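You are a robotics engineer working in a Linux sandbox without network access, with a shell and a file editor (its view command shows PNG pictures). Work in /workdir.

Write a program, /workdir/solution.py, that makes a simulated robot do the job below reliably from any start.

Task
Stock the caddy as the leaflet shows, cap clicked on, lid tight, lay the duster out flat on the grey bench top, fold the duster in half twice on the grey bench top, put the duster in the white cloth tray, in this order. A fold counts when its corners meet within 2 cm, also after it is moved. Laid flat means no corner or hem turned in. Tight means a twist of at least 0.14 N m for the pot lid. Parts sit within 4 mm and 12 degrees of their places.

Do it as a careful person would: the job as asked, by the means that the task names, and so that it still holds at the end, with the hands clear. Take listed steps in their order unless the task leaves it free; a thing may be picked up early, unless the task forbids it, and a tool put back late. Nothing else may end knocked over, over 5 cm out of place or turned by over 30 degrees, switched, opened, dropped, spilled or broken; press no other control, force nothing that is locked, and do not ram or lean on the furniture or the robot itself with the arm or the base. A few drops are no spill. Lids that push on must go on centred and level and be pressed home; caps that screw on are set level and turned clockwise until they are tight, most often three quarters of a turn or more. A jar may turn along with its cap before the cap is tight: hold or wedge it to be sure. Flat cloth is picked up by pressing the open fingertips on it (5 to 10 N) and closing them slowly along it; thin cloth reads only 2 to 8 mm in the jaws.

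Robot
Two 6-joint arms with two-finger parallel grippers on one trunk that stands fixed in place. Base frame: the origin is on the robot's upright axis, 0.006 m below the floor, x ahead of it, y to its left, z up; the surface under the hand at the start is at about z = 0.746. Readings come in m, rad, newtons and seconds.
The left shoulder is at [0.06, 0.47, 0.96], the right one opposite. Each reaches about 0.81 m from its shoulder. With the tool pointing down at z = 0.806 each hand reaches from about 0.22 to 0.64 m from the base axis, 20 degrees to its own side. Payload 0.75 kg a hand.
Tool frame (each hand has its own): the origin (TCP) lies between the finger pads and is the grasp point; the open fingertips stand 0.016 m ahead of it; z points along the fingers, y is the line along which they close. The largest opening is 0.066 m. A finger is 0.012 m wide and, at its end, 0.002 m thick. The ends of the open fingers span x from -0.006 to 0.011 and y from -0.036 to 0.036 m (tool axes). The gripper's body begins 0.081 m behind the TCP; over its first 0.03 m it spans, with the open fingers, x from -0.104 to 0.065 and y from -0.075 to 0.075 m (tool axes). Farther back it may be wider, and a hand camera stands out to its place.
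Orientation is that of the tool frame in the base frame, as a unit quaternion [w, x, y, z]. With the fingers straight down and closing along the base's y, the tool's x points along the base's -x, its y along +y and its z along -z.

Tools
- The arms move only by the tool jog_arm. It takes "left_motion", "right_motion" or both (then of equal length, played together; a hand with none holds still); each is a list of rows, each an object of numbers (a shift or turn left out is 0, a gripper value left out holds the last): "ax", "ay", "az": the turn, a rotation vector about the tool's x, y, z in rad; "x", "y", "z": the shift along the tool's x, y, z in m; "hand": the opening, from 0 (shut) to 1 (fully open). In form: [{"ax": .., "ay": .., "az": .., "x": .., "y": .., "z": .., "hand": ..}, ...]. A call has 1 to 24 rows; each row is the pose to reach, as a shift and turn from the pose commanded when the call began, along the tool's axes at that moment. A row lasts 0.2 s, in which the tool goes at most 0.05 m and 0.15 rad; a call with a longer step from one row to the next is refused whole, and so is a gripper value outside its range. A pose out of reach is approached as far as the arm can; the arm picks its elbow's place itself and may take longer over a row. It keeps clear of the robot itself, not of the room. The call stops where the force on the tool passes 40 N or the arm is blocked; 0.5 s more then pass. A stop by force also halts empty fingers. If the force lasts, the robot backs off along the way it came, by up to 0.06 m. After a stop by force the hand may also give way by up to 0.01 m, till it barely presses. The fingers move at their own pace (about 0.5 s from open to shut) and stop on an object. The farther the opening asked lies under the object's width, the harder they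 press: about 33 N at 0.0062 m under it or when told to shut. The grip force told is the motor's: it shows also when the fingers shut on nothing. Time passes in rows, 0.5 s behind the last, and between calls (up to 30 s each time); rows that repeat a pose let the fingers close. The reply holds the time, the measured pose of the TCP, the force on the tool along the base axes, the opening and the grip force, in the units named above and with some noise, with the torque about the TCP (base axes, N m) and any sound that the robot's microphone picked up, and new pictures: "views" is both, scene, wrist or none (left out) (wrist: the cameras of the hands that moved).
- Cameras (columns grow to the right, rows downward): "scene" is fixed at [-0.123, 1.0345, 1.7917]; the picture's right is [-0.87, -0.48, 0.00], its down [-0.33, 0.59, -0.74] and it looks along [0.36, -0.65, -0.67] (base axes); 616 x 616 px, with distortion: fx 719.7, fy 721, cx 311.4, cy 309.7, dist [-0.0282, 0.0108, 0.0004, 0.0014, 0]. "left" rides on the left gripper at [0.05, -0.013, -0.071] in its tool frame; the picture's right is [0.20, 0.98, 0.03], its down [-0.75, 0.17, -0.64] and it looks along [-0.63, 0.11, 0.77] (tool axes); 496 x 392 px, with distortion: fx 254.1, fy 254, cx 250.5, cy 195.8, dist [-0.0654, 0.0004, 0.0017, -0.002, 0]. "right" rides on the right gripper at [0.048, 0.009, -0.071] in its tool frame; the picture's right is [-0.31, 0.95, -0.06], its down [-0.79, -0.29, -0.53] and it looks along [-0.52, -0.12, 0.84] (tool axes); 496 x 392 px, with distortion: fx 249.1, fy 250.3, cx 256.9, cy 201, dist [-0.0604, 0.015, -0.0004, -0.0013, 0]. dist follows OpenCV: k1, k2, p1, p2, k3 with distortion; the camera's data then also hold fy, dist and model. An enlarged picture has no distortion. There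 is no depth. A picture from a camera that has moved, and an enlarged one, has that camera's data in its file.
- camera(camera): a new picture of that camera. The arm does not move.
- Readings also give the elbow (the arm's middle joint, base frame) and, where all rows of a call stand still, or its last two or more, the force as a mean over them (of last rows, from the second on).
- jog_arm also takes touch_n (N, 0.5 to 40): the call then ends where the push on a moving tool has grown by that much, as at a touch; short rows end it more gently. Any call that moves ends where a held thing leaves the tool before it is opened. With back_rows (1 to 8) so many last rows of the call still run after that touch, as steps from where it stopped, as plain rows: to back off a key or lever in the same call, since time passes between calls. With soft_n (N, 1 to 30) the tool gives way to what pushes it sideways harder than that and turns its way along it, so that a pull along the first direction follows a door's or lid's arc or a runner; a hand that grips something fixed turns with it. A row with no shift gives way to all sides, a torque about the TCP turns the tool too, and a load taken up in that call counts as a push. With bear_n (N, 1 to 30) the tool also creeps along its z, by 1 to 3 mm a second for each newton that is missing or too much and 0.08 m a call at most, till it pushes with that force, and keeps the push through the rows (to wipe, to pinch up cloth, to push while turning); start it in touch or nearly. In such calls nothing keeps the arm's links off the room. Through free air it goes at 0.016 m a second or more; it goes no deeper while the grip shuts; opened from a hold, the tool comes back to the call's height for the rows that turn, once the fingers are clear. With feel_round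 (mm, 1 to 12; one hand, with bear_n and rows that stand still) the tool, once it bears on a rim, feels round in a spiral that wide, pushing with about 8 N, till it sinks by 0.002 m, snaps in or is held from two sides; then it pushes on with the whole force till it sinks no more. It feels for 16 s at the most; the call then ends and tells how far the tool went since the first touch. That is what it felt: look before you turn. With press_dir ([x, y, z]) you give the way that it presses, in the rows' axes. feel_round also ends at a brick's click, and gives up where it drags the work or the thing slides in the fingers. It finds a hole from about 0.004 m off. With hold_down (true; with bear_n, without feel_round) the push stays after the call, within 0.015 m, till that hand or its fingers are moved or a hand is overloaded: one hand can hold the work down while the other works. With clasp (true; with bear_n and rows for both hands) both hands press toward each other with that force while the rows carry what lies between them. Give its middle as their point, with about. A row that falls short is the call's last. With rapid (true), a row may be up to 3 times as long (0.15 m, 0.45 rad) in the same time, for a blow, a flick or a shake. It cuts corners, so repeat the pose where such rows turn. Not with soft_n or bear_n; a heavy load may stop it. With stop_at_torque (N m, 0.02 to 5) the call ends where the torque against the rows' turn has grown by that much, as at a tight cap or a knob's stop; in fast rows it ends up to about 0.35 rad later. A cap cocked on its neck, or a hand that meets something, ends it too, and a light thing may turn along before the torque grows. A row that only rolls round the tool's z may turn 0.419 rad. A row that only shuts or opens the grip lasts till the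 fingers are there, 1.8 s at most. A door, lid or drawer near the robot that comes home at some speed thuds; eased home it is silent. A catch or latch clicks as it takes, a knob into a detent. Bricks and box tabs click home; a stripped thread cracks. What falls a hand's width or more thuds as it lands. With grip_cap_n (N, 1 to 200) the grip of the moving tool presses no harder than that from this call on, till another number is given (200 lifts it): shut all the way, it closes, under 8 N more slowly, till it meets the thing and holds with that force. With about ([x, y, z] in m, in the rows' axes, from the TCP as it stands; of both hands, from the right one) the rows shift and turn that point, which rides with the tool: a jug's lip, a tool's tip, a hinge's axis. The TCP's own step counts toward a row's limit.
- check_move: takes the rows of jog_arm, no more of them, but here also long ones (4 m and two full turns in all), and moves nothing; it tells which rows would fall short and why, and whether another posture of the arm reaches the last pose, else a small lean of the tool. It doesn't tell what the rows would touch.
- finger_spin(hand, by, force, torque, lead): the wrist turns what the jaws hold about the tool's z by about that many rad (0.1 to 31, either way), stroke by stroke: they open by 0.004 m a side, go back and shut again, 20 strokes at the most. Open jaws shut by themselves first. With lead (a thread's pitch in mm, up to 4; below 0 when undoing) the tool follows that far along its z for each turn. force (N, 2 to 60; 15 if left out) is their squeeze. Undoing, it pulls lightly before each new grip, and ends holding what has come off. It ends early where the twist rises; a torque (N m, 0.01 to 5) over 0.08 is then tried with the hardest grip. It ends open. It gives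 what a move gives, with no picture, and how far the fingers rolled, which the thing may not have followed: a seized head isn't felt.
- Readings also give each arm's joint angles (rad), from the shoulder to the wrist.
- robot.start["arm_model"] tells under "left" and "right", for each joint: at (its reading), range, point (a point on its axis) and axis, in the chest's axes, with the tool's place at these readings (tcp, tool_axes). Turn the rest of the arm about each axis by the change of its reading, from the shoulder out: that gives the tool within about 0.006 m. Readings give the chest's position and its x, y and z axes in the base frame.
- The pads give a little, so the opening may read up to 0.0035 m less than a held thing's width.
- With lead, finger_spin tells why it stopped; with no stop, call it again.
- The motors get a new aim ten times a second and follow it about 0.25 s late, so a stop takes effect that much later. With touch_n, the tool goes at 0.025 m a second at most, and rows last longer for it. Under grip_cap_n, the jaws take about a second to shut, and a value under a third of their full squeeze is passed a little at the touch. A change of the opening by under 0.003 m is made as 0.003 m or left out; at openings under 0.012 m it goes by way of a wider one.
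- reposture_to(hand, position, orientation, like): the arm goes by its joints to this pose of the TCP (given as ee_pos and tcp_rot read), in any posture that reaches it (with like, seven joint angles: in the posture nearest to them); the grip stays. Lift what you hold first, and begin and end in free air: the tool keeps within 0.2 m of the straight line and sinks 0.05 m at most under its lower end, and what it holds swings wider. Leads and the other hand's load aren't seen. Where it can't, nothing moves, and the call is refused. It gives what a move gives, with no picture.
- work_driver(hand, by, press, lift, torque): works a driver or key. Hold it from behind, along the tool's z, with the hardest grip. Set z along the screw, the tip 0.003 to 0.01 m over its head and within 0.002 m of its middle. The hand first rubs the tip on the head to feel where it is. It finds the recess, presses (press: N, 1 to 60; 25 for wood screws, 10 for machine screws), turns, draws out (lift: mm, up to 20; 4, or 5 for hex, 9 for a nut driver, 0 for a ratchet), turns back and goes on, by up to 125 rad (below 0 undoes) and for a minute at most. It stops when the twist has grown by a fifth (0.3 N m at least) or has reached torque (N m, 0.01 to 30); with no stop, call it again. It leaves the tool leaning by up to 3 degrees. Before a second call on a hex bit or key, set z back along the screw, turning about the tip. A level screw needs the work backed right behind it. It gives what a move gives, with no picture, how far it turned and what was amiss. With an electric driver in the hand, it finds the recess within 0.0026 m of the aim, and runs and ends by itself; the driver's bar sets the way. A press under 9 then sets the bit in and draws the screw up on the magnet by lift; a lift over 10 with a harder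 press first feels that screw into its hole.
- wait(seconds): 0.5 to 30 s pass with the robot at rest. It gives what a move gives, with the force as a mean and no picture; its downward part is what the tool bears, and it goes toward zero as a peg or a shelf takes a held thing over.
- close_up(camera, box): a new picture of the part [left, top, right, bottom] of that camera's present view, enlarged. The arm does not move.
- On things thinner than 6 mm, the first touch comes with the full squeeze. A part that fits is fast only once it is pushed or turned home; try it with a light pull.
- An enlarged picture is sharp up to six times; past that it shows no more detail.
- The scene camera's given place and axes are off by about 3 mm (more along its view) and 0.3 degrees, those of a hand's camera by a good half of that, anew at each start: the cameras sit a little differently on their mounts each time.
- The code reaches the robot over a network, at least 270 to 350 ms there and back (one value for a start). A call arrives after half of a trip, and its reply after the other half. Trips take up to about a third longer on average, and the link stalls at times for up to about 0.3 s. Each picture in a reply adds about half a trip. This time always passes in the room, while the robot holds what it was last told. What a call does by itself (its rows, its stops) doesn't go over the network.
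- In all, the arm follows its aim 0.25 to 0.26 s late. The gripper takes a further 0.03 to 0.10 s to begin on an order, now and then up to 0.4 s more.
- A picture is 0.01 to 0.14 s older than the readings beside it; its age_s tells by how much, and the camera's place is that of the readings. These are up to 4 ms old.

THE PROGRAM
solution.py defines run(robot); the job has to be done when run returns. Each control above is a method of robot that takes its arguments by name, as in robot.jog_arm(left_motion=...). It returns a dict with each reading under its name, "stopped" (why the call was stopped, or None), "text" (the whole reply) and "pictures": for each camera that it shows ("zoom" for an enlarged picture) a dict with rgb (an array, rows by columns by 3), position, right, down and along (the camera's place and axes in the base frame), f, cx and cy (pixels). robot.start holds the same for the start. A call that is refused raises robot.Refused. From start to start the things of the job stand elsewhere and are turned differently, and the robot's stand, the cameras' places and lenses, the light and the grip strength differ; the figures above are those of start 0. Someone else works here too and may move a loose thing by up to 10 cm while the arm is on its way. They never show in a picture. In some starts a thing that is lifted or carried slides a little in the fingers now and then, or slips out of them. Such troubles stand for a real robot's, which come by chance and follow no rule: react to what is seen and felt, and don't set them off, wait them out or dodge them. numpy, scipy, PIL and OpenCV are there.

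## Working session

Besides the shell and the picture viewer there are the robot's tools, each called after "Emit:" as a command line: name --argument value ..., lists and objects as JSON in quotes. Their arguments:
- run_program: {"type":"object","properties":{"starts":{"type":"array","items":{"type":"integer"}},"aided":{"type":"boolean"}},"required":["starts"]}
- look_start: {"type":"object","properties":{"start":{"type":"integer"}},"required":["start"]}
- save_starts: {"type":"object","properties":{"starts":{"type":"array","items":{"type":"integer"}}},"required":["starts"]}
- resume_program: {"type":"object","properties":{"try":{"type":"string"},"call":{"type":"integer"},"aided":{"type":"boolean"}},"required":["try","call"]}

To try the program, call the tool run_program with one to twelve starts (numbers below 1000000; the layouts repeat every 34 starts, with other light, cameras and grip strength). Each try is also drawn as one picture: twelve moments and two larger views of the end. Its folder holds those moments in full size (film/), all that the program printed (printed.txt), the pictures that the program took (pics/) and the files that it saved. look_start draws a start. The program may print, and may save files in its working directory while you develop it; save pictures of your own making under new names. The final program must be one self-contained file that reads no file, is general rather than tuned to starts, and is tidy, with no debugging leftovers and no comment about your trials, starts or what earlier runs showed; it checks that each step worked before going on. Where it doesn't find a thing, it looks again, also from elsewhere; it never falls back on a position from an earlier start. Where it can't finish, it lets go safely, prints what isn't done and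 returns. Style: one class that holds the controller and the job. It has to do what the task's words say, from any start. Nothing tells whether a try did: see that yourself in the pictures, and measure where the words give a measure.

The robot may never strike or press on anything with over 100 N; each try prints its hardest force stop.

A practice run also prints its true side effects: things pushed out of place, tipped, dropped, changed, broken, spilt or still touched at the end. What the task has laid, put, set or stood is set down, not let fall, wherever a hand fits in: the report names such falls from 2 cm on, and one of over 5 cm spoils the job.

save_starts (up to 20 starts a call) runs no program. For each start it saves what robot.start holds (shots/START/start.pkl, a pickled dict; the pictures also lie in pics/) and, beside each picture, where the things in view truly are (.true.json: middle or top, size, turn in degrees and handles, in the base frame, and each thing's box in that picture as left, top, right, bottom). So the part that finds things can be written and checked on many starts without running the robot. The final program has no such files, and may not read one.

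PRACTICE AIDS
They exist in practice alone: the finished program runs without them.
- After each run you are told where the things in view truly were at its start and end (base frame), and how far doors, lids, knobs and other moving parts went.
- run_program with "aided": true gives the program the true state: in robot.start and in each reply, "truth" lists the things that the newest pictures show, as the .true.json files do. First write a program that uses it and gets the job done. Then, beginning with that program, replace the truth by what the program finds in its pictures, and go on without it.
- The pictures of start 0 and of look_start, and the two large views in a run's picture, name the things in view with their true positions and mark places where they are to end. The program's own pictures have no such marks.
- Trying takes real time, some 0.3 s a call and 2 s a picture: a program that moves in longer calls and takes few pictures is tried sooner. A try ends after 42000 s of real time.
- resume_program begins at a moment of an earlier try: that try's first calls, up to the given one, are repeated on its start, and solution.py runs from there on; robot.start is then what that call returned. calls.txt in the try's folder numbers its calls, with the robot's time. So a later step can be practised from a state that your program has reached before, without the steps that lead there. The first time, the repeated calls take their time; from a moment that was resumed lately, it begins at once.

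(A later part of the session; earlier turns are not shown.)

Emit:
run_program --starts '[69,70,76,80,81,84,86,89,92,93,98,101]' --aided true

```text
start 69: the program ran to its end; ended at 1247 s after 649 calls; force stops 0; side effects: none; picture: runs/117_start69/film.png
truly, at the start (base frame, m): care caddy middle [0.513, 0.212, 0.764], turned -91.0 degrees; spray can middle [0.39, 0.393, 0.8], turned -151.0 degrees; grease pot middle [0.378, 0.129, 0.775], turned 153.0 degrees; oil bottle middle [0.536, 0.396, 0.799], turned 115.0 degrees; wire brush middle [0.392, -0.287, 0.768], turned -106.0 degrees; brass rod middle [0.349, -0.27, 0.767], turned 78.0 degrees; polishing stone middle [0.304, -0.289, 0.763], turned 76.0 degrees; can cap middle [0.353, -0.014, 0.763], turned 99.0 degrees; pot lid middle [0.381, -0.121, 0.756], turned 28.0 degrees; duster middle [0.554, -0.073, 0.767], its own corners [[0.469, -0.009, 0.75], [0.477, -0.124, 0.768], [0.623, -0.083, 0.75], [0.597, 0.039, 0.75]], 29% lying open; white cloth tray top [0.532, -0.421, 0.753], turned -106.0 degrees; tool rest middle [0.35, -0.245, 0.755], turned -104.0 degrees; cloth tray middle [0.532, -0.421, 0.762], turned -106.0 degrees
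truly, at the end (base frame, m): care caddy middle [0.569, 0.349, 0.764], turned -92.0 degrees; spray can middle [0.589, 0.412, 0.807], turned -163.0 degrees; grease pot middle [0.585, 0.289, 0.782], turned -15.0 degrees; oil bottle middle [0.586, 0.353, 0.806], turned 43.0 degrees; wire brush middle [0.541, 0.414, 0.812], turned 75.0 degrees; brass rod middle [0.537, 0.354, 0.811], turned -5.0 degrees; polishing stone middle [0.537, 0.291, 0.806], turned -2.0 degrees; can cap middle [0.589, 0.412, 0.85], turned 137.0 degrees; pot lid middle [0.585, 0.289, 0.806], turned -147.0 degrees; duster middle [0.434, -0.038, 0.753], its own corners [[0.256, 0.082, 0.752], [0.355, -0.168, 0.75], [0.596, -0.17, 0.75], [0.464, 0.132, 0.75]], 89% lying open; grey bench top top [0.595, -0.093, 0.749], turned -88.0 degrees; white cloth tray top [0.532, -0.421, 0.753], turned -106.0 degrees; tool rest middle [0.328, -0.272, 0.755], turned -119.0 degrees; cloth tray middle [0.532, -0.421, 0.762], turned -106.0 degrees
Stopped: 'time'. Not done: lay out and fold the duster; put the duster in the tray; put the caddy back.

start 70: the program ran to its end; ended at 723 s after 388 calls; force stops 0; side effects: care brush is still touched; picture: runs/117_start70/film.png
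truly, at the start (base frame, m): care caddy middle [0.539, 0.125, 0.746], turned 73.0 degrees; spray can middle [0.279, 0.244, 0.781], turned -31.0 degrees; grease pot middle [0.565, 0.261, 0.757], turned -95.0 degrees; oil bottle middle [0.491, 0.307, 0.781], turned -130.0 degrees; wire brush middle [0.338, -0.409, 0.745], turned -113.0 degrees; brass rod middle [0.312, -0.421, 0.749], turned -119.0 degrees; polishing stone middle [0.273, -0.429, 0.745], turned 64.0 degrees; can cap middle [0.334, 0.07, 0.744], turned -27.0 degrees; pot lid middle [0.303, -0.064, 0.737], turned -66.0 degrees; duster middle [0.46, -0.123, 0.75], its own corners [[0.376, -0.062, 0.732], [0.371, -0.173, 0.733], [0.54, -0.131, 0.732], [0.522, -0.009, 0.737]], 27% lying open; grey bench top top [0.556, -0.123, 0.731], turned -91.0 degrees; white cloth tray top [0.553, -0.366, 0.735], turned -108.0 degrees; tool rest middle [0.3, -0.386, 0.737], turned -116.0 degrees; cloth tray middle [0.553, -0.366, 0.743], turned -108.0 degrees
truly, at the end (base frame, m): care caddy middle [0.534, 0.128, 0.746], turned 72.0 degrees; spray can middle [0.496, 0.074, 0.788], turned -29.0 degrees; grease pot middle [0.535, 0.189, 0.764], turned 118.0 degrees; oil bottle middle [0.515, 0.13, 0.788], turned 177.0 degrees; wire brush middle [0.534, 0.056, 0.892], turned -64.0 degrees; brass rod middle [0.311, -0.421, 0.749], turned -120.0 degrees; polishing stone middle [0.272, -0.429, 0.745], turned 64.0 degrees; can cap middle [0.496, 0.074, 0.832], turned -16.0 degrees; pot lid middle [0.535, 0.189, 0.788], turned 67.0 degrees; duster middle [0.46, -0.123, 0.75], its own corners [[0.376, -0.062, 0.732], [0.371, -0.173, 0.733], [0.54, -0.131, 0.732], [0.522, -0.009, 0.737]], 27% lying open; grey bench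 top top [0.556, -0.123, 0.731], turned -91.0 degrees; white cloth tray top [0.553, -0.366, 0.735], turned -108.0 degrees; leaflet middle [0.77, 0.189, 0.864], turned -95.0 degrees; cloth tray middle [0.553, -0.366, 0.743], turned -108.0 degrees; tool rest middle [0.299, -0.386, 0.737], turned -117.0 degrees
Stopped: there is no room to set the brush down. Not done: put the brush in its place; put the rod in its place; put the stone in its place; make room for the duster; lay out and fold the duster; put the duster in the tray; put the caddy back.
The hands are not clear: there is no room to set the brush down.

start 76: the program ran to its end; ended at 1136 s after 602 calls; force stops 0; side effects: none; picture: runs/117_start76/film.png
truly, at the start (base frame, m): care caddy middle [0.506, 0.292, 0.75], turned -72.0 degrees; spray can middle [0.313, 0.435, 0.786], turned -8.0 degrees; grease pot middle [0.398, 0.458, 0.761], turned 59.0 degrees; oil bottle middle [0.256, 0.177, 0.786], turned -63.0 degrees; wire brush middle [0.407, -0.386, 0.748], turned -71.0 degrees; brass rod middle [0.364, -0.401, 0.753], turned 57.0 degrees; polishing stone middle [0.317, -0.402, 0.753], turned -23.0 degrees; can cap middle [0.334, 0.29, 0.749], turned 75.0 degrees; pot lid middle [0.372, 0.174, 0.742], turned 154.0 degrees; duster middle [0.48, -0.038, 0.752], its own corners [[0.389, 0.001, 0.736], [0.392, -0.11, 0.736], [0.566, -0.027, 0.736], [0.48, 0.084, 0.736]], 33% lying open; grey bench top top [0.566, -0.018, 0.736], turned -83.0 degrees; white cloth tray top [0.633, -0.377, 0.739], turned -98.0 degrees; leaflet middle [0.707, 0.273, 0.868], turned -90.0 degrees; tool rest middle [0.357, -0.424, 0.741], turned -123.0 degrees
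truly, at the end (base frame, m): care caddy middle [0.525, 0.297, 0.75], turned -96.0 degrees; spray can middle [0.55, 0.36, 0.793], turned -42.0 degrees; grease pot middle [0.536, 0.237, 0.768], turned -145.0 degrees; oil bottle middle [0.543, 0.301, 0.793], turned -148.0 degrees; wire brush middle [0.5, 0.364, 0.798], turned 39.0 degrees; brass rod middle [0.494, 0.306, 0.797], turned -21.0 degrees; polishing stone middle [0.489, 0.242, 0.792], turned -96.0 degrees; can cap middle [0.55, 0.36, 0.837], turned 66.0 degrees; pot lid middle [0.536, 0.237, 0.792], turned -97.0 degrees; duster middle [0.624, -0.388, 0.744], its own corners [[0.563, -0.293, 0.74], [0.572, -0.296, 0.741], [0.568, -0.3, 0.74], [0.579, -0.297, 0.749]], 27% lying open; grey bench top top [0.566, -0.018, 0.736], turned -83.0 degrees; white cloth tray top [0.633, -0.377, 0.739], turned -98.0 degrees; cloth tray middle [0.633, -0.377, 0.748], turned -98.0 degrees; tool rest middle [0.367, -0.423, 0.741], turned -123.0 degrees

start 80: the program ran to its end; ended at 1774 s after 954 calls; force stops 0; side effects: none; picture: runs/117_start80/film.png
truly, at the start (base frame, m): care caddy middle [0.499, 0.303, 0.757], turned 55.0 degrees; spray can middle [0.323, 0.358, 0.792], turned 67.0 degrees; grease pot middle [0.311, 0.212, 0.768], turned -149.0 degrees; oil bottle middle [0.294, 0.286, 0.792], turned 75.0 degrees; wire brush middle [0.341, -0.337, 0.761], turned -56.0 degrees; brass rod middle [0.371, -0.328, 0.76], turned 121.0 degrees; polishing stone middle [0.278, -0.336, 0.757], turned 32.0 degrees; can cap middle [0.337, 0.155, 0.755], turned -18.0 degrees; pot lid middle [0.283, -0.064, 0.748], turned 3.0 degrees; duster middle [0.477, -0.029, 0.76], its own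 corners [[0.377, 0.009, 0.747], [0.415, -0.102, 0.742], [0.537, 0.01, 0.742], [0.463, 0.074, 0.742]], 27% lying open; grey bench top top [0.583, -0.016, 0.742], turned -89.0 degrees; white cloth tray top [0.547, -0.368, 0.746], turned -109.0 degrees; tool rest middle [0.35, -0.306, 0.748], turned -58.0 degrees; cloth tray middle [0.547, -0.368, 0.754], turned -109.0 degrees
truly, at the end (base frame, m): care caddy middle [0.495, 0.275, 0.757], turned 53.0 degrees; spray can middle [0.442, 0.235, 0.799], turned 47.0 degrees; grease pot middle [0.518, 0.332, 0.775], turned 120.0 degrees; oil bottle middle [0.478, 0.28, 0.799], turned 156.0 degrees; wire brush middle [0.481, 0.204, 0.804], turned -37.0 degrees; brass rod middle [0.516, 0.251, 0.804], turned 64.0 degrees; polishing stone middle [0.564, 0.294, 0.797], turned -37.0 degrees; can cap middle [0.442, 0.235, 0.844], turned -25.0 degrees; pot lid middle [0.518, 0.332, 0.798], turned -143.0 degrees; duster middle [0.544, -0.377, 0.751], its own corners [[0.508, -0.274, 0.748], [0.507, -0.276, 0.747], [0.511, -0.279, 0.746], [0.523, -0.286, 0.756]], 26% lying open; grey bench top top [0.583, -0.016, 0.742], turned -89.0 degrees; white cloth tray top [0.547, -0.368, 0.746], turned -109.0 degrees; tool rest middle [0.35, -0.306, 0.748], turned -58.0 degrees; cloth tray middle [0.547, -0.368, 0.754], turned -109.0 degrees

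start 81: the program ran to its end; ended at 1232 s after 647 calls; force stops 0; side effects: none; picture: runs/117_start81/film.png
truly, at the start (base frame, m): care caddy middle [0.551, 0.35, 0.747], turned 61.0 degrees; spray can middle [0.476, 0.218, 0.782], turned -122.0 degrees; grease pot middle [0.386, 0.15, 0.758], turned -18.0 degrees; oil bottle middle [0.383, 0.405, 0.782], turned 91.0 degrees; wire brush middle [0.359, -0.245, 0.752], turned -82.0 degrees; brass rod middle [0.317, -0.271, 0.75], turned -68.0 degrees; polishing stone middle [0.272, -0.269, 0.75], turned -66.0 degrees; can cap middle [0.342, 0.239, 0.745], turned -101.0 degrees; pot lid middle [0.398, 0.273, 0.738], turned -120.0 degrees; duster middle [0.513, -0.03, 0.752], its own corners [[0.444, 0.041, 0.733], [0.422, -0.066, 0.733], [0.574, -0.034, 0.733], [0.577, 0.074, 0.733]], 26% lying open; grey bench top top [0.563, 0.019, 0.732], turned -92.0 degrees; white cloth tray top [0.537, -0.273, 0.736], turned -77.0 degrees; tool rest middle [0.329, -0.279, 0.738], turned -82.0 degrees; cloth tray middle [0.537, -0.273, 0.744], turned -77.0 degrees; leaflet middle [0.771, 0.327, 0.864], turned -89.0 degrees
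truly, at the end (base frame, m): care caddy middle [0.531, 0.467, 0.747], turned 68.0 degrees; spray can middle [0.491, 0.414, 0.789], turned -102.0 degrees; grease pot middle [0.536, 0.527, 0.765], turned -95.0 degrees; oil bottle middle [0.513, 0.468, 0.789], turned 158.0 degrees; wire brush middle [0.536, 0.395, 0.795], turned 78.0 degrees; brass rod middle [0.559, 0.45, 0.794], turned -42.0 degrees; polishing stone middle [0.583, 0.508, 0.789], turned -23.0 degrees; can cap middle [0.491, 0.414, 0.833], turned -95.0 degrees; pot lid middle [0.536, 0.527, 0.789], turned 46.0 degrees; duster middle [0.387, 0.073, 0.734], its own corners [[0.525, 0.242, 0.735], [0.511, -0.107, 0.733], [0.241, -0.095, 0.734], [0.273, 0.249, 0.741]], 99% lying open; grey bench top top [0.563, 0.019, 0.732], turned -92.0 degrees; white cloth tray top [0.537, -0.273, 0.736], turned -77.0 degrees; cloth tray middle [0.537, -0.273, 0.744], turned -77.0 degrees; tool rest middle [0.329, -0.279, 0.738], turned -82.0 degrees
Stopped: 'time'. Not done: lay out and fold the duster; put the duster in the tray; put the caddy back.

start 84: the program ran to its end; ended at 1349 s after 724 calls; force stops 0; side effects: none; picture: runs/117_start84/film.png
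truly, at the start (base frame, m): care caddy middle [0.611, 0.265, 0.753], turned -85.0 degrees; spray can middle [0.369, 0.165, 0.789], turned -49.0 degrees; grease pot middle [0.324, 0.369, 0.764], turned -95.0 degrees; oil bottle middle [0.648, 0.015, 0.789], turned -157.0 degrees; wire brush middle [0.375, -0.389, 0.757], turned 75.0 degrees; brass rod middle [0.33, -0.384, 0.756], turned 86.0 degrees; polishing stone middle [0.286, -0.372, 0.744], turned 17.0 degrees; can cap middle [0.451, 0.19, 0.752], turned 90.0 degrees; pot lid middle [0.369, -0.041, 0.745], turned 7.0 degrees; duster middle [0.521, -0.077, 0.756], its own corners [[0.454, -0.002, 0.739], [0.435, -0.113, 0.751], [0.572, -0.096, 0.739], [0.566, 0.034, 0.739]], 30% lying open; grey bench top top [0.604, -0.064, 0.738], turned -93.0 degrees; white cloth tray top [0.648, -0.294, 0.742], turned -120.0 degrees; tool rest middle [0.386, -0.355, 0.744], turned -94.0 degrees
truly, at the end (base frame, m): care caddy middle [0.642, 0.381, 0.753], turned -86.0 degrees; spray can middle [0.656, 0.447, 0.796], turned -25.0 degrees; grease pot middle [0.665, 0.325, 0.771], turned -12.0 degrees; oil bottle middle [0.66, 0.387, 0.796], turned -82.0 degrees; wire brush middle [0.607, 0.442, 0.801], turned 85.0 degrees; brass rod middle [0.612, 0.384, 0.8], turned -61.0 degrees; polishing stone middle [0.615, 0.322, 0.795], turned 95.0 degrees; can cap middle [0.656, 0.447, 0.84], turned 105.0 degrees; pot lid middle [0.665, 0.325, 0.795], turned 142.0 degrees; duster middle [0.374, -0.009, 0.747], its own corners [[0.51, 0.09, 0.746], [0.324, 0.068, 0.739], [0.354, -0.017, 0.739], [0.517, 0.055, 0.741]], 38% lying open; grey bench top top [0.604, -0.064, 0.738], turned -93.0 degrees; white cloth tray top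 [0.648, -0.294, 0.742], turned -120.0 degrees; tool rest middle [0.386, -0.355, 0.744], turned -94.0 degrees; cloth tray middle [0.648, -0.294, 0.751], turned -120.0 degrees
Stopped: 'time'. Not done: lay out and fold the duster; put the duster in the tray; put the caddy back.

start 86: the program ran to its end; ended at 1576 s after 888 calls; force stops 0; side effects: none; picture: runs/117_start86/film.png
truly, at the start (base frame, m): care caddy middle [0.677, 0.264, 0.76], turned -112.0 degrees; spray can middle [0.394, 0.281, 0.795], turned -112.0 degrees; grease pot middle [0.512, 0.337, 0.771], turned -109.0 degrees; oil bottle middle [0.427, 0.118, 0.795], turned -106.0 degrees; wire brush middle [0.401, -0.224, 0.764], turned -82.0 degrees; brass rod middle [0.358, -0.212, 0.76], turned -82.0 degrees; polishing stone middle [0.315, -0.198, 0.751], turned -170.0 degrees; can cap middle [0.623, 0.112, 0.758], turned -90.0 degrees; pot lid middle [0.408, 0.374, 0.751], turned -120.0 degrees; duster middle [0.557, -0.104, 0.762], its own corners [[0.514, -0.011, 0.748], [0.455, -0.128, 0.746], [0.632, -0.146, 0.746], [0.649, -0.021, 0.755]], 29% lying open; grey bench top top [0.625, -0.054, 0.745], turned -97.0 degrees; white cloth tray top [0.636, -0.376, 0.749], turned -92.0 degrees; tool rest middle [0.399, -0.255, 0.751], turned -82.0 degrees
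truly, at the end (base frame, m): care caddy middle [0.699, 0.379, 0.76], turned -106.0 degrees; spray can middle [0.734, 0.436, 0.802], turned 136.0 degrees; grease pot middle [0.701, 0.318, 0.778], turned 108.0 degrees; oil bottle middle [0.719, 0.379, 0.802], turned -135.0 degrees; wire brush middle [0.687, 0.448, 0.808], turned 100.0 degrees; brass rod middle [0.672, 0.391, 0.807], turned -24.0 degrees; polishing stone middle [0.653, 0.331, 0.802], turned 75.0 degrees; can cap middle [0.734, 0.436, 0.846], turned -98.0 degrees; pot lid middle [0.701, 0.318, 0.802], turned -16.0 degrees; duster middle [0.487, -0.01, 0.749], its own corners [[0.666, 0.053, 0.746], [0.353, 0.143, 0.752], [0.294, -0.11, 0.756], [0.608, -0.119, 0.746]], 90% lying open; grey bench top top [0.625, -0.054, 0.745], turned -97.0 degrees; white cloth tray top [0.636, -0.376, 0.749], turned -92.0 degrees; tool rest middle [0.4, -0.256, 0.751], turned -82.0 degrees; cloth tray middle [0.636, -0.376, 0.757], turned -92.0 degrees
Stopped: 'time'. Not done: lay out and fold the duster; put the duster in the tray; put the caddy back.

start 89: the program ran to its end; ended at 1227 s after 701 calls; force stops 0; side effects: none; picture: runs/117_start89/film.png
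truly, at the start (base frame, m): care caddy middle [0.56, 0.385, 0.753], turned -98.0 degrees; spray can middle [0.382, 0.346, 0.789], turned 91.0 degrees; grease pot middle [0.314, 0.355, 0.764], turned -69.0 degrees; oil bottle middle [0.236, 0.391, 0.788], turned 23.0 degrees; wire brush middle [0.392, -0.29, 0.757], turned 83.0 degrees; brass rod middle [0.349, -0.305, 0.756], turned 93.0 degrees; polishing stone middle [0.313, -0.332, 0.744], turned 56.0 degrees; can cap middle [0.609, 0.088, 0.752], turned 149.0 degrees; pot lid middle [0.353, 0.182, 0.745], turned -23.0 degrees; duster middle [0.488, -0.105, 0.757], its own corners [[0.413, -0.051, 0.739], [0.409, -0.159, 0.739], [0.565, -0.084, 0.74], [0.543, 0.011, 0.745]], 27% lying open; grey bench top top [0.576, -0.066, 0.738], turned -85.0 degrees; white cloth tray top [0.587, -0.381, 0.742], turned -64.0 degrees; tool rest middle [0.381, -0.273, 0.744], turned -64.0 degrees; cloth tray middle [0.587, -0.381, 0.751], turned -64.0 degrees
truly, at the end (base frame, m): care caddy middle [0.558, 0.385, 0.753], turned -99.0 degrees; spray can middle [0.587, 0.444, 0.796], turned 103.0 degrees; grease pot middle [0.566, 0.324, 0.771], turned 83.0 degrees; oil bottle middle [0.576, 0.387, 0.795], turned -42.0 degrees; wire brush middle [0.537, 0.453, 0.801], turned 128.0 degrees; brass rod middle [0.528, 0.395, 0.8], turned 81.0 degrees; polishing stone middle [0.52, 0.332, 0.795], turned 80.0 degrees; can cap middle [0.587, 0.444, 0.839], turned 177.0 degrees; pot lid middle [0.566, 0.324, 0.795], turned 80.0 degrees; duster middle [0.595, -0.386, 0.747], its own corners [[0.501, -0.331, 0.753], [0.503, -0.335, 0.75], [0.504, -0.339, 0.743], [0.514, -0.337, 0.753]], 26% lying open; grey bench top top [0.576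, -0.066, 0.738], turned -85.0 degrees; white cloth tray top [0.587, -0.381, 0.742], turned -64.0 degrees; cloth tray middle [0.587, -0.381, 0.751], turned -64.0 degrees; tool rest middle [0.381, -0.272, 0.744], turned -64.0 degrees

start 92: the program ran to its end; ended at 1369 s after 709 calls; force stops 0; side effects: none; picture: runs/117_start92/film.png
truly, at the start (base frame, m): care caddy middle [0.549, 0.237, 0.745], turned -66.0 degrees; spray can middle [0.36, 0.155, 0.781], turned -85.0 degrees; grease pot middle [0.385, -0.016, 0.756], turned 133.0 degrees; oil bottle middle [0.335, 0.226, 0.78], turned -168.0 degrees; wire brush middle [0.359, -0.419, 0.748], turned -125.0 degrees; brass rod middle [0.314, -0.427, 0.744], turned 54.0 degrees; polishing stone middle [0.268, -0.429, 0.736], turned -146.0 degrees; can cap middle [0.454, 0.021, 0.744], turned -89.0 degrees; pot lid middle [0.554, 0.083, 0.736], turned -14.0 degrees; duster middle [0.5, -0.1, 0.748], its own corners [[0.404, -0.048, 0.735], [0.411, -0.162, 0.734], [0.569, -0.096, 0.731], [0.549, 0.019, 0.754]], 28% lying open; grey bench top top [0.595, -0.101, 0.73], turned -95.0 degrees; white cloth tray top [0.662, -0.322, 0.734], turned -93.0 degrees; tool rest middle [0.379, -0.41, 0.736], turned -125.0 degrees
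truly, at the end (base frame, m): care caddy middle [0.574, 0.247, 0.745], turned -80.0 degrees; spray can middle [0.58, 0.314, 0.788], turned -101.0 degrees; grease pot middle [0.601, 0.193, 0.763], turned 18.0 degrees; oil bottle middle [0.59, 0.256, 0.787], turned 166.0 degrees; wire brush middle [0.534, 0.306, 0.793], turned -72.0 degrees; brass rod middle [0.544, 0.246, 0.792], turned -17.0 degrees; polishing stone middle [0.553, 0.184, 0.787], turned 10.0 degrees; can cap middle [0.58, 0.314, 0.831], turned -92.0 degrees; pot lid middle [0.601, 0.193, 0.787], turned 99.0 degrees; duster middle [0.667, -0.336, 0.738], its own corners [[0.614, -0.235, 0.737], [0.613, -0.241, 0.736], [0.612, -0.245, 0.735], [0.73, -0.355, 0.737]], 26% lying open; grey bench top top [0.595, -0.101, 0.73], turned -95.0 degrees; white cloth tray top [0.662, -0.322, 0.734], turned -93.0 degrees; tool rest middle [0.381, -0.409, 0.736], turned -125.0 degrees; cloth tray middle [0.662, -0.322, 0.743], turned -93.0 degrees

start 93: the program ran to its end; ended at 1334 s after 675 calls; force stops 0; side effects: none; picture: runs/117_start93/film.png
truly, at the start (base frame, m): care caddy middle [0.518, 0.249, 0.748], turned -74.0 degrees; spray can middle [0.381, 0.37, 0.784], turned -9.0 degrees; grease pot middle [0.303, 0.07, 0.759], turned 112.0 degrees; oil bottle middle [0.371, -0.135, 0.783], turned -174.0 degrees; wire brush middle [0.429, -0.452, 0.752], turned 117.0 degrees; brass rod middle [0.383, -0.44, 0.75], turned -63.0 degrees; polishing stone middle [0.342, -0.428, 0.739], turned 13.0 degrees; can cap middle [0.419, 0.019, 0.747], turned 130.0 degrees; pot lid middle [0.333, 0.244, 0.739], turned 163.0 degrees; duster middle [0.492, -0.08, 0.751], its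 own corners [[0.401, 0.005, 0.734], [0.403, -0.134, 0.734], [0.571, -0.084, 0.734], [0.519, 0.036, 0.734]], 29% lying open; grey bench top top [0.595, -0.076, 0.733], turned -84.0 degrees; white cloth tray top [0.681, -0.416, 0.737], turned -91.0 degrees; tool rest middle [0.428, -0.46, 0.739], turned -63.0 degrees
truly, at the end (base frame, m): care caddy middle [0.571, 0.357, 0.748], turned -89.0 degrees; spray can middle [0.588, 0.421, 0.791], turned -16.0 degrees; grease pot middle [0.589, 0.3, 0.766], turned -36.0 degrees; oil bottle middle [0.589, 0.361, 0.79], turned -78.0 degrees; wire brush middle [0.539, 0.42, 0.796], turned 144.0 degrees; brass rod middle [0.54, 0.361, 0.795], turned 55.0 degrees; polishing stone middle [0.54, 0.298, 0.79], turned 91.0 degrees; can cap middle [0.588, 0.421, 0.834], turned 155.0 degrees; pot lid middle [0.589, 0.3, 0.79], turned -94.0 degrees; duster middle [0.463, -0.043, 0.736], its own corners [[0.323, -0.214, 0.735], [0.347, 0.136, 0.734], [0.558, 0.095, 0.757], [0.595, -0.215, 0.736]], 93% lying open; grey bench top top [0.595, -0.076, 0.733], turned -84.0 degrees; white cloth tray top [0.681, -0.416, 0.737], turned -91.0 degrees; leaflet middle [0.782, 0.234, 0.866], turned -80.0 degrees
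Stopped: 'time'. Not done: lay out and fold the duster; put the duster in the tray; put the caddy back.

start 98: the program ran to its end; ended at 1212 s after 631 calls; force stops 0; side effects: none; picture: runs/117_start98/film.png
truly, at the start (base frame, m): care caddy middle [0.5, 0.23, 0.748], turned 65.0 degrees; spray can middle [0.324, 0.216, 0.783], turned 177.0 degrees; grease pot middle [0.561, 0.033, 0.759], turned -165.0 degrees; oil bottle middle [0.366, 0.145, 0.783], turned -167.0 degrees; wire brush middle [0.401, -0.39, 0.752], turned 95.0 degrees; brass rod middle [0.357, -0.375, 0.749], turned -80.0 degrees; polishing stone middle [0.317, -0.36, 0.746], turned -80.0 degrees; can cap middle [0.354, -0.037, 0.746], turned -140.0 degrees; pot lid middle [0.446, 0.024, 0.739], turned -92.0 degrees; duster middle [0.574, -0.165, 0.751], its own corners [[0.479, -0.132, 0.734], [0.511, -0.239, 0.747], [0.65, -0.152, 0.734], [0.627, -0.035, 0.734]], 32% lying open; grey bench top top [0.613, -0.119, 0.733], turned -93.0 degrees; white cloth tray top [0.674, -0.395, 0.737], turned -110.0 degrees; tool rest middle [0.367, -0.418, 0.739], turned -80.0 degrees; cloth tray middle [0.674, -0.395, 0.745], turned -110.0 degrees
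truly, at the end (base frame, m): care caddy middle [0.499, 0.221, 0.748], turned 67.0 degrees; spray can middle [0.457, 0.168, 0.79], turned 175.0 degrees; grease pot middle [0.507, 0.282, 0.766], turned 11.0 degrees; oil bottle middle [0.481, 0.222, 0.79], turned 136.0 degrees; wire brush middle [0.502, 0.148, 0.796], turned -23.0 degrees; brass rod middle [0.526, 0.203, 0.795], turned -53.0 degrees; polishing stone middle [0.548, 0.263, 0.79], turned 66.0 degrees; can cap middle [0.457, 0.168, 0.834], turned -127.0 degrees; pot lid middle [0.507, 0.282, 0.79], turned -11.0 degrees; duster middle [0.66, -0.394, 0.742], its own corners [[0.618, -0.291, 0.742], [0.615, -0.295, 0.743], [0.612, -0.301, 0.743], [0.633, -0.307, 0.75]], 26% lying open; grey bench top top [0.613, -0.119, 0.733], turned -93.0 degrees; white cloth tray top [0.674, -0.395, 0.737], turned -110.0 degrees; tool rest middle [0.368, -0.419, 0.739], turned -80.0 degrees; cloth tray middle [0.674, -0.395, 0.745], turned -110.0 degrees

start 101: the program ran to its end; ended at 1425 s after 758 calls; force stops 0; side effects: none; picture: runs/117_start101/film.png
truly, at the start (base frame, m): care caddy middle [0.508, 0.305, 0.762], turned -99.0 degrees; spray can middle [0.639, 0.287, 0.797], turned -17.0 degrees; grease pot middle [0.376, 0.3, 0.773], turned 94.0 degrees; oil bottle middle [0.581, 0.478, 0.797], turned 1.0 degrees; wire brush middle [0.387, -0.315, 0.766], turned -90.0 degrees; brass rod middle [0.343, -0.325, 0.765], turned -92.0 degrees; polishing stone middle [0.298, -0.331, 0.765], turned -94.0 degrees; can cap middle [0.42, 0.127, 0.76], turned -137.0 degrees; pot lid middle [0.491, 0.144, 0.753], turned -177.0 degrees; duster middle [0.538, -0.05, 0.765], its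 own corners [[0.49, 0.029, 0.748], [0.435, -0.073, 0.751], [0.593, -0.067, 0.748], [0.612, 0.069, 0.748]], 32% lying open; grey bench top top [0.609, -0.019, 0.747], turned -95.0 degrees; white cloth tray top [0.654, -0.32, 0.751], turned -110.0 degrees; tool rest middle [0.332, -0.342, 0.753], turned -87.0 degrees
truly, at the end (base frame, m): care caddy middle [0.591, 0.449, 0.762], turned -102.0 degrees; spray can middle [0.622, 0.509, 0.804], turned -12.0 degrees; grease pot middle [0.598, 0.388, 0.78], turned -118.0 degrees; oil bottle middle [0.609, 0.45, 0.804], turned -91.0 degrees; wire brush middle [0.572, 0.517, 0.81], turned 26.0 degrees; brass rod middle [0.562, 0.459, 0.809], turned -52.0 degrees; polishing stone middle [0.548, 0.399, 0.804], turned 80.0 degrees; can cap middle [0.622, 0.509, 0.848], turned -115.0 degrees; pot lid middle [0.598, 0.388, 0.804], turned -97.0 degrees; duster middle [0.529, 0.097, 0.758], its own corners [[0.482, 0.152, 0.748], [0.445, -0.022, 0.748], [0.543, 0.158, 0.748], [0.58, 0.097, 0.748]], 23% lying open; grey bench top top [0.609, -0.019, 0.747], turned -95.0 degrees; white cloth tray top [0.654, -0.32, 0.751], turned -110.0 degrees; tool rest middle [0.33, -0.343, 0.753], turned -87.0 degrees; cloth tray middle [0.654, -0.32, 0.759], turned -110.0 degrees
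Stopped: 'time'. Not done: lay out and fold the duster; put the duster in the tray; put the caddy back.
```

```bash
cd /workdir && ls -d runs/117* 2>/dev/null | head -20; ls; cat tmp/n.sh; cat tmp/y4.py; wc -l src/*.py
```

```text
runs/117_start101
runs/117_start69
runs/117_start70
runs/117_start76
runs/117_start80
runs/117_start81
runs/117_start84
runs/117_start86
runs/117_start89
runs/117_start92
runs/117_start93
runs/117_start98
build.py
dev
pics
py
runs
shots
solution.py
src
src_bak_059
src_bak_075
src_bak_082
src_bak_084
src_bak_087
src_bak_092
src_bak_093
src_bak_095
src_bak_095b
src_bak_103
src_bak_108
start0
tmp
#!/bin/bash
# usage: n.sh RUNGLOB 'regex' [width]
for d in /workdir/runs/$1; do echo "== $(basename $d)"; grep -E "$2" $d/notes.txt | sed -e "s/('vs truth', /(/" -e 's/  */ /g' | cut -c1-${3:-170}; done
def experiment(j):
    V['limit']=2700
    if j.seated:
        S=list(j.steps());j.steps=lambda:S[-3 if j.site is not None else -4:]
        j.mark=lambda n,m=j.mark:(j.__dict__.pop('steps',0),j.__dict__.pop('mark',0),m(n))
    j.work()
   307 src/10_head.py
   450 src/20_vision.py
   193 src/30_control.py
   108 src/35_plan.py
   234 src/40_look.py
   187 src/50_find.py
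   532 src/60_stock.py
   795 src/70_cloth.py
   116 src/90_job.py
  2922 total
```

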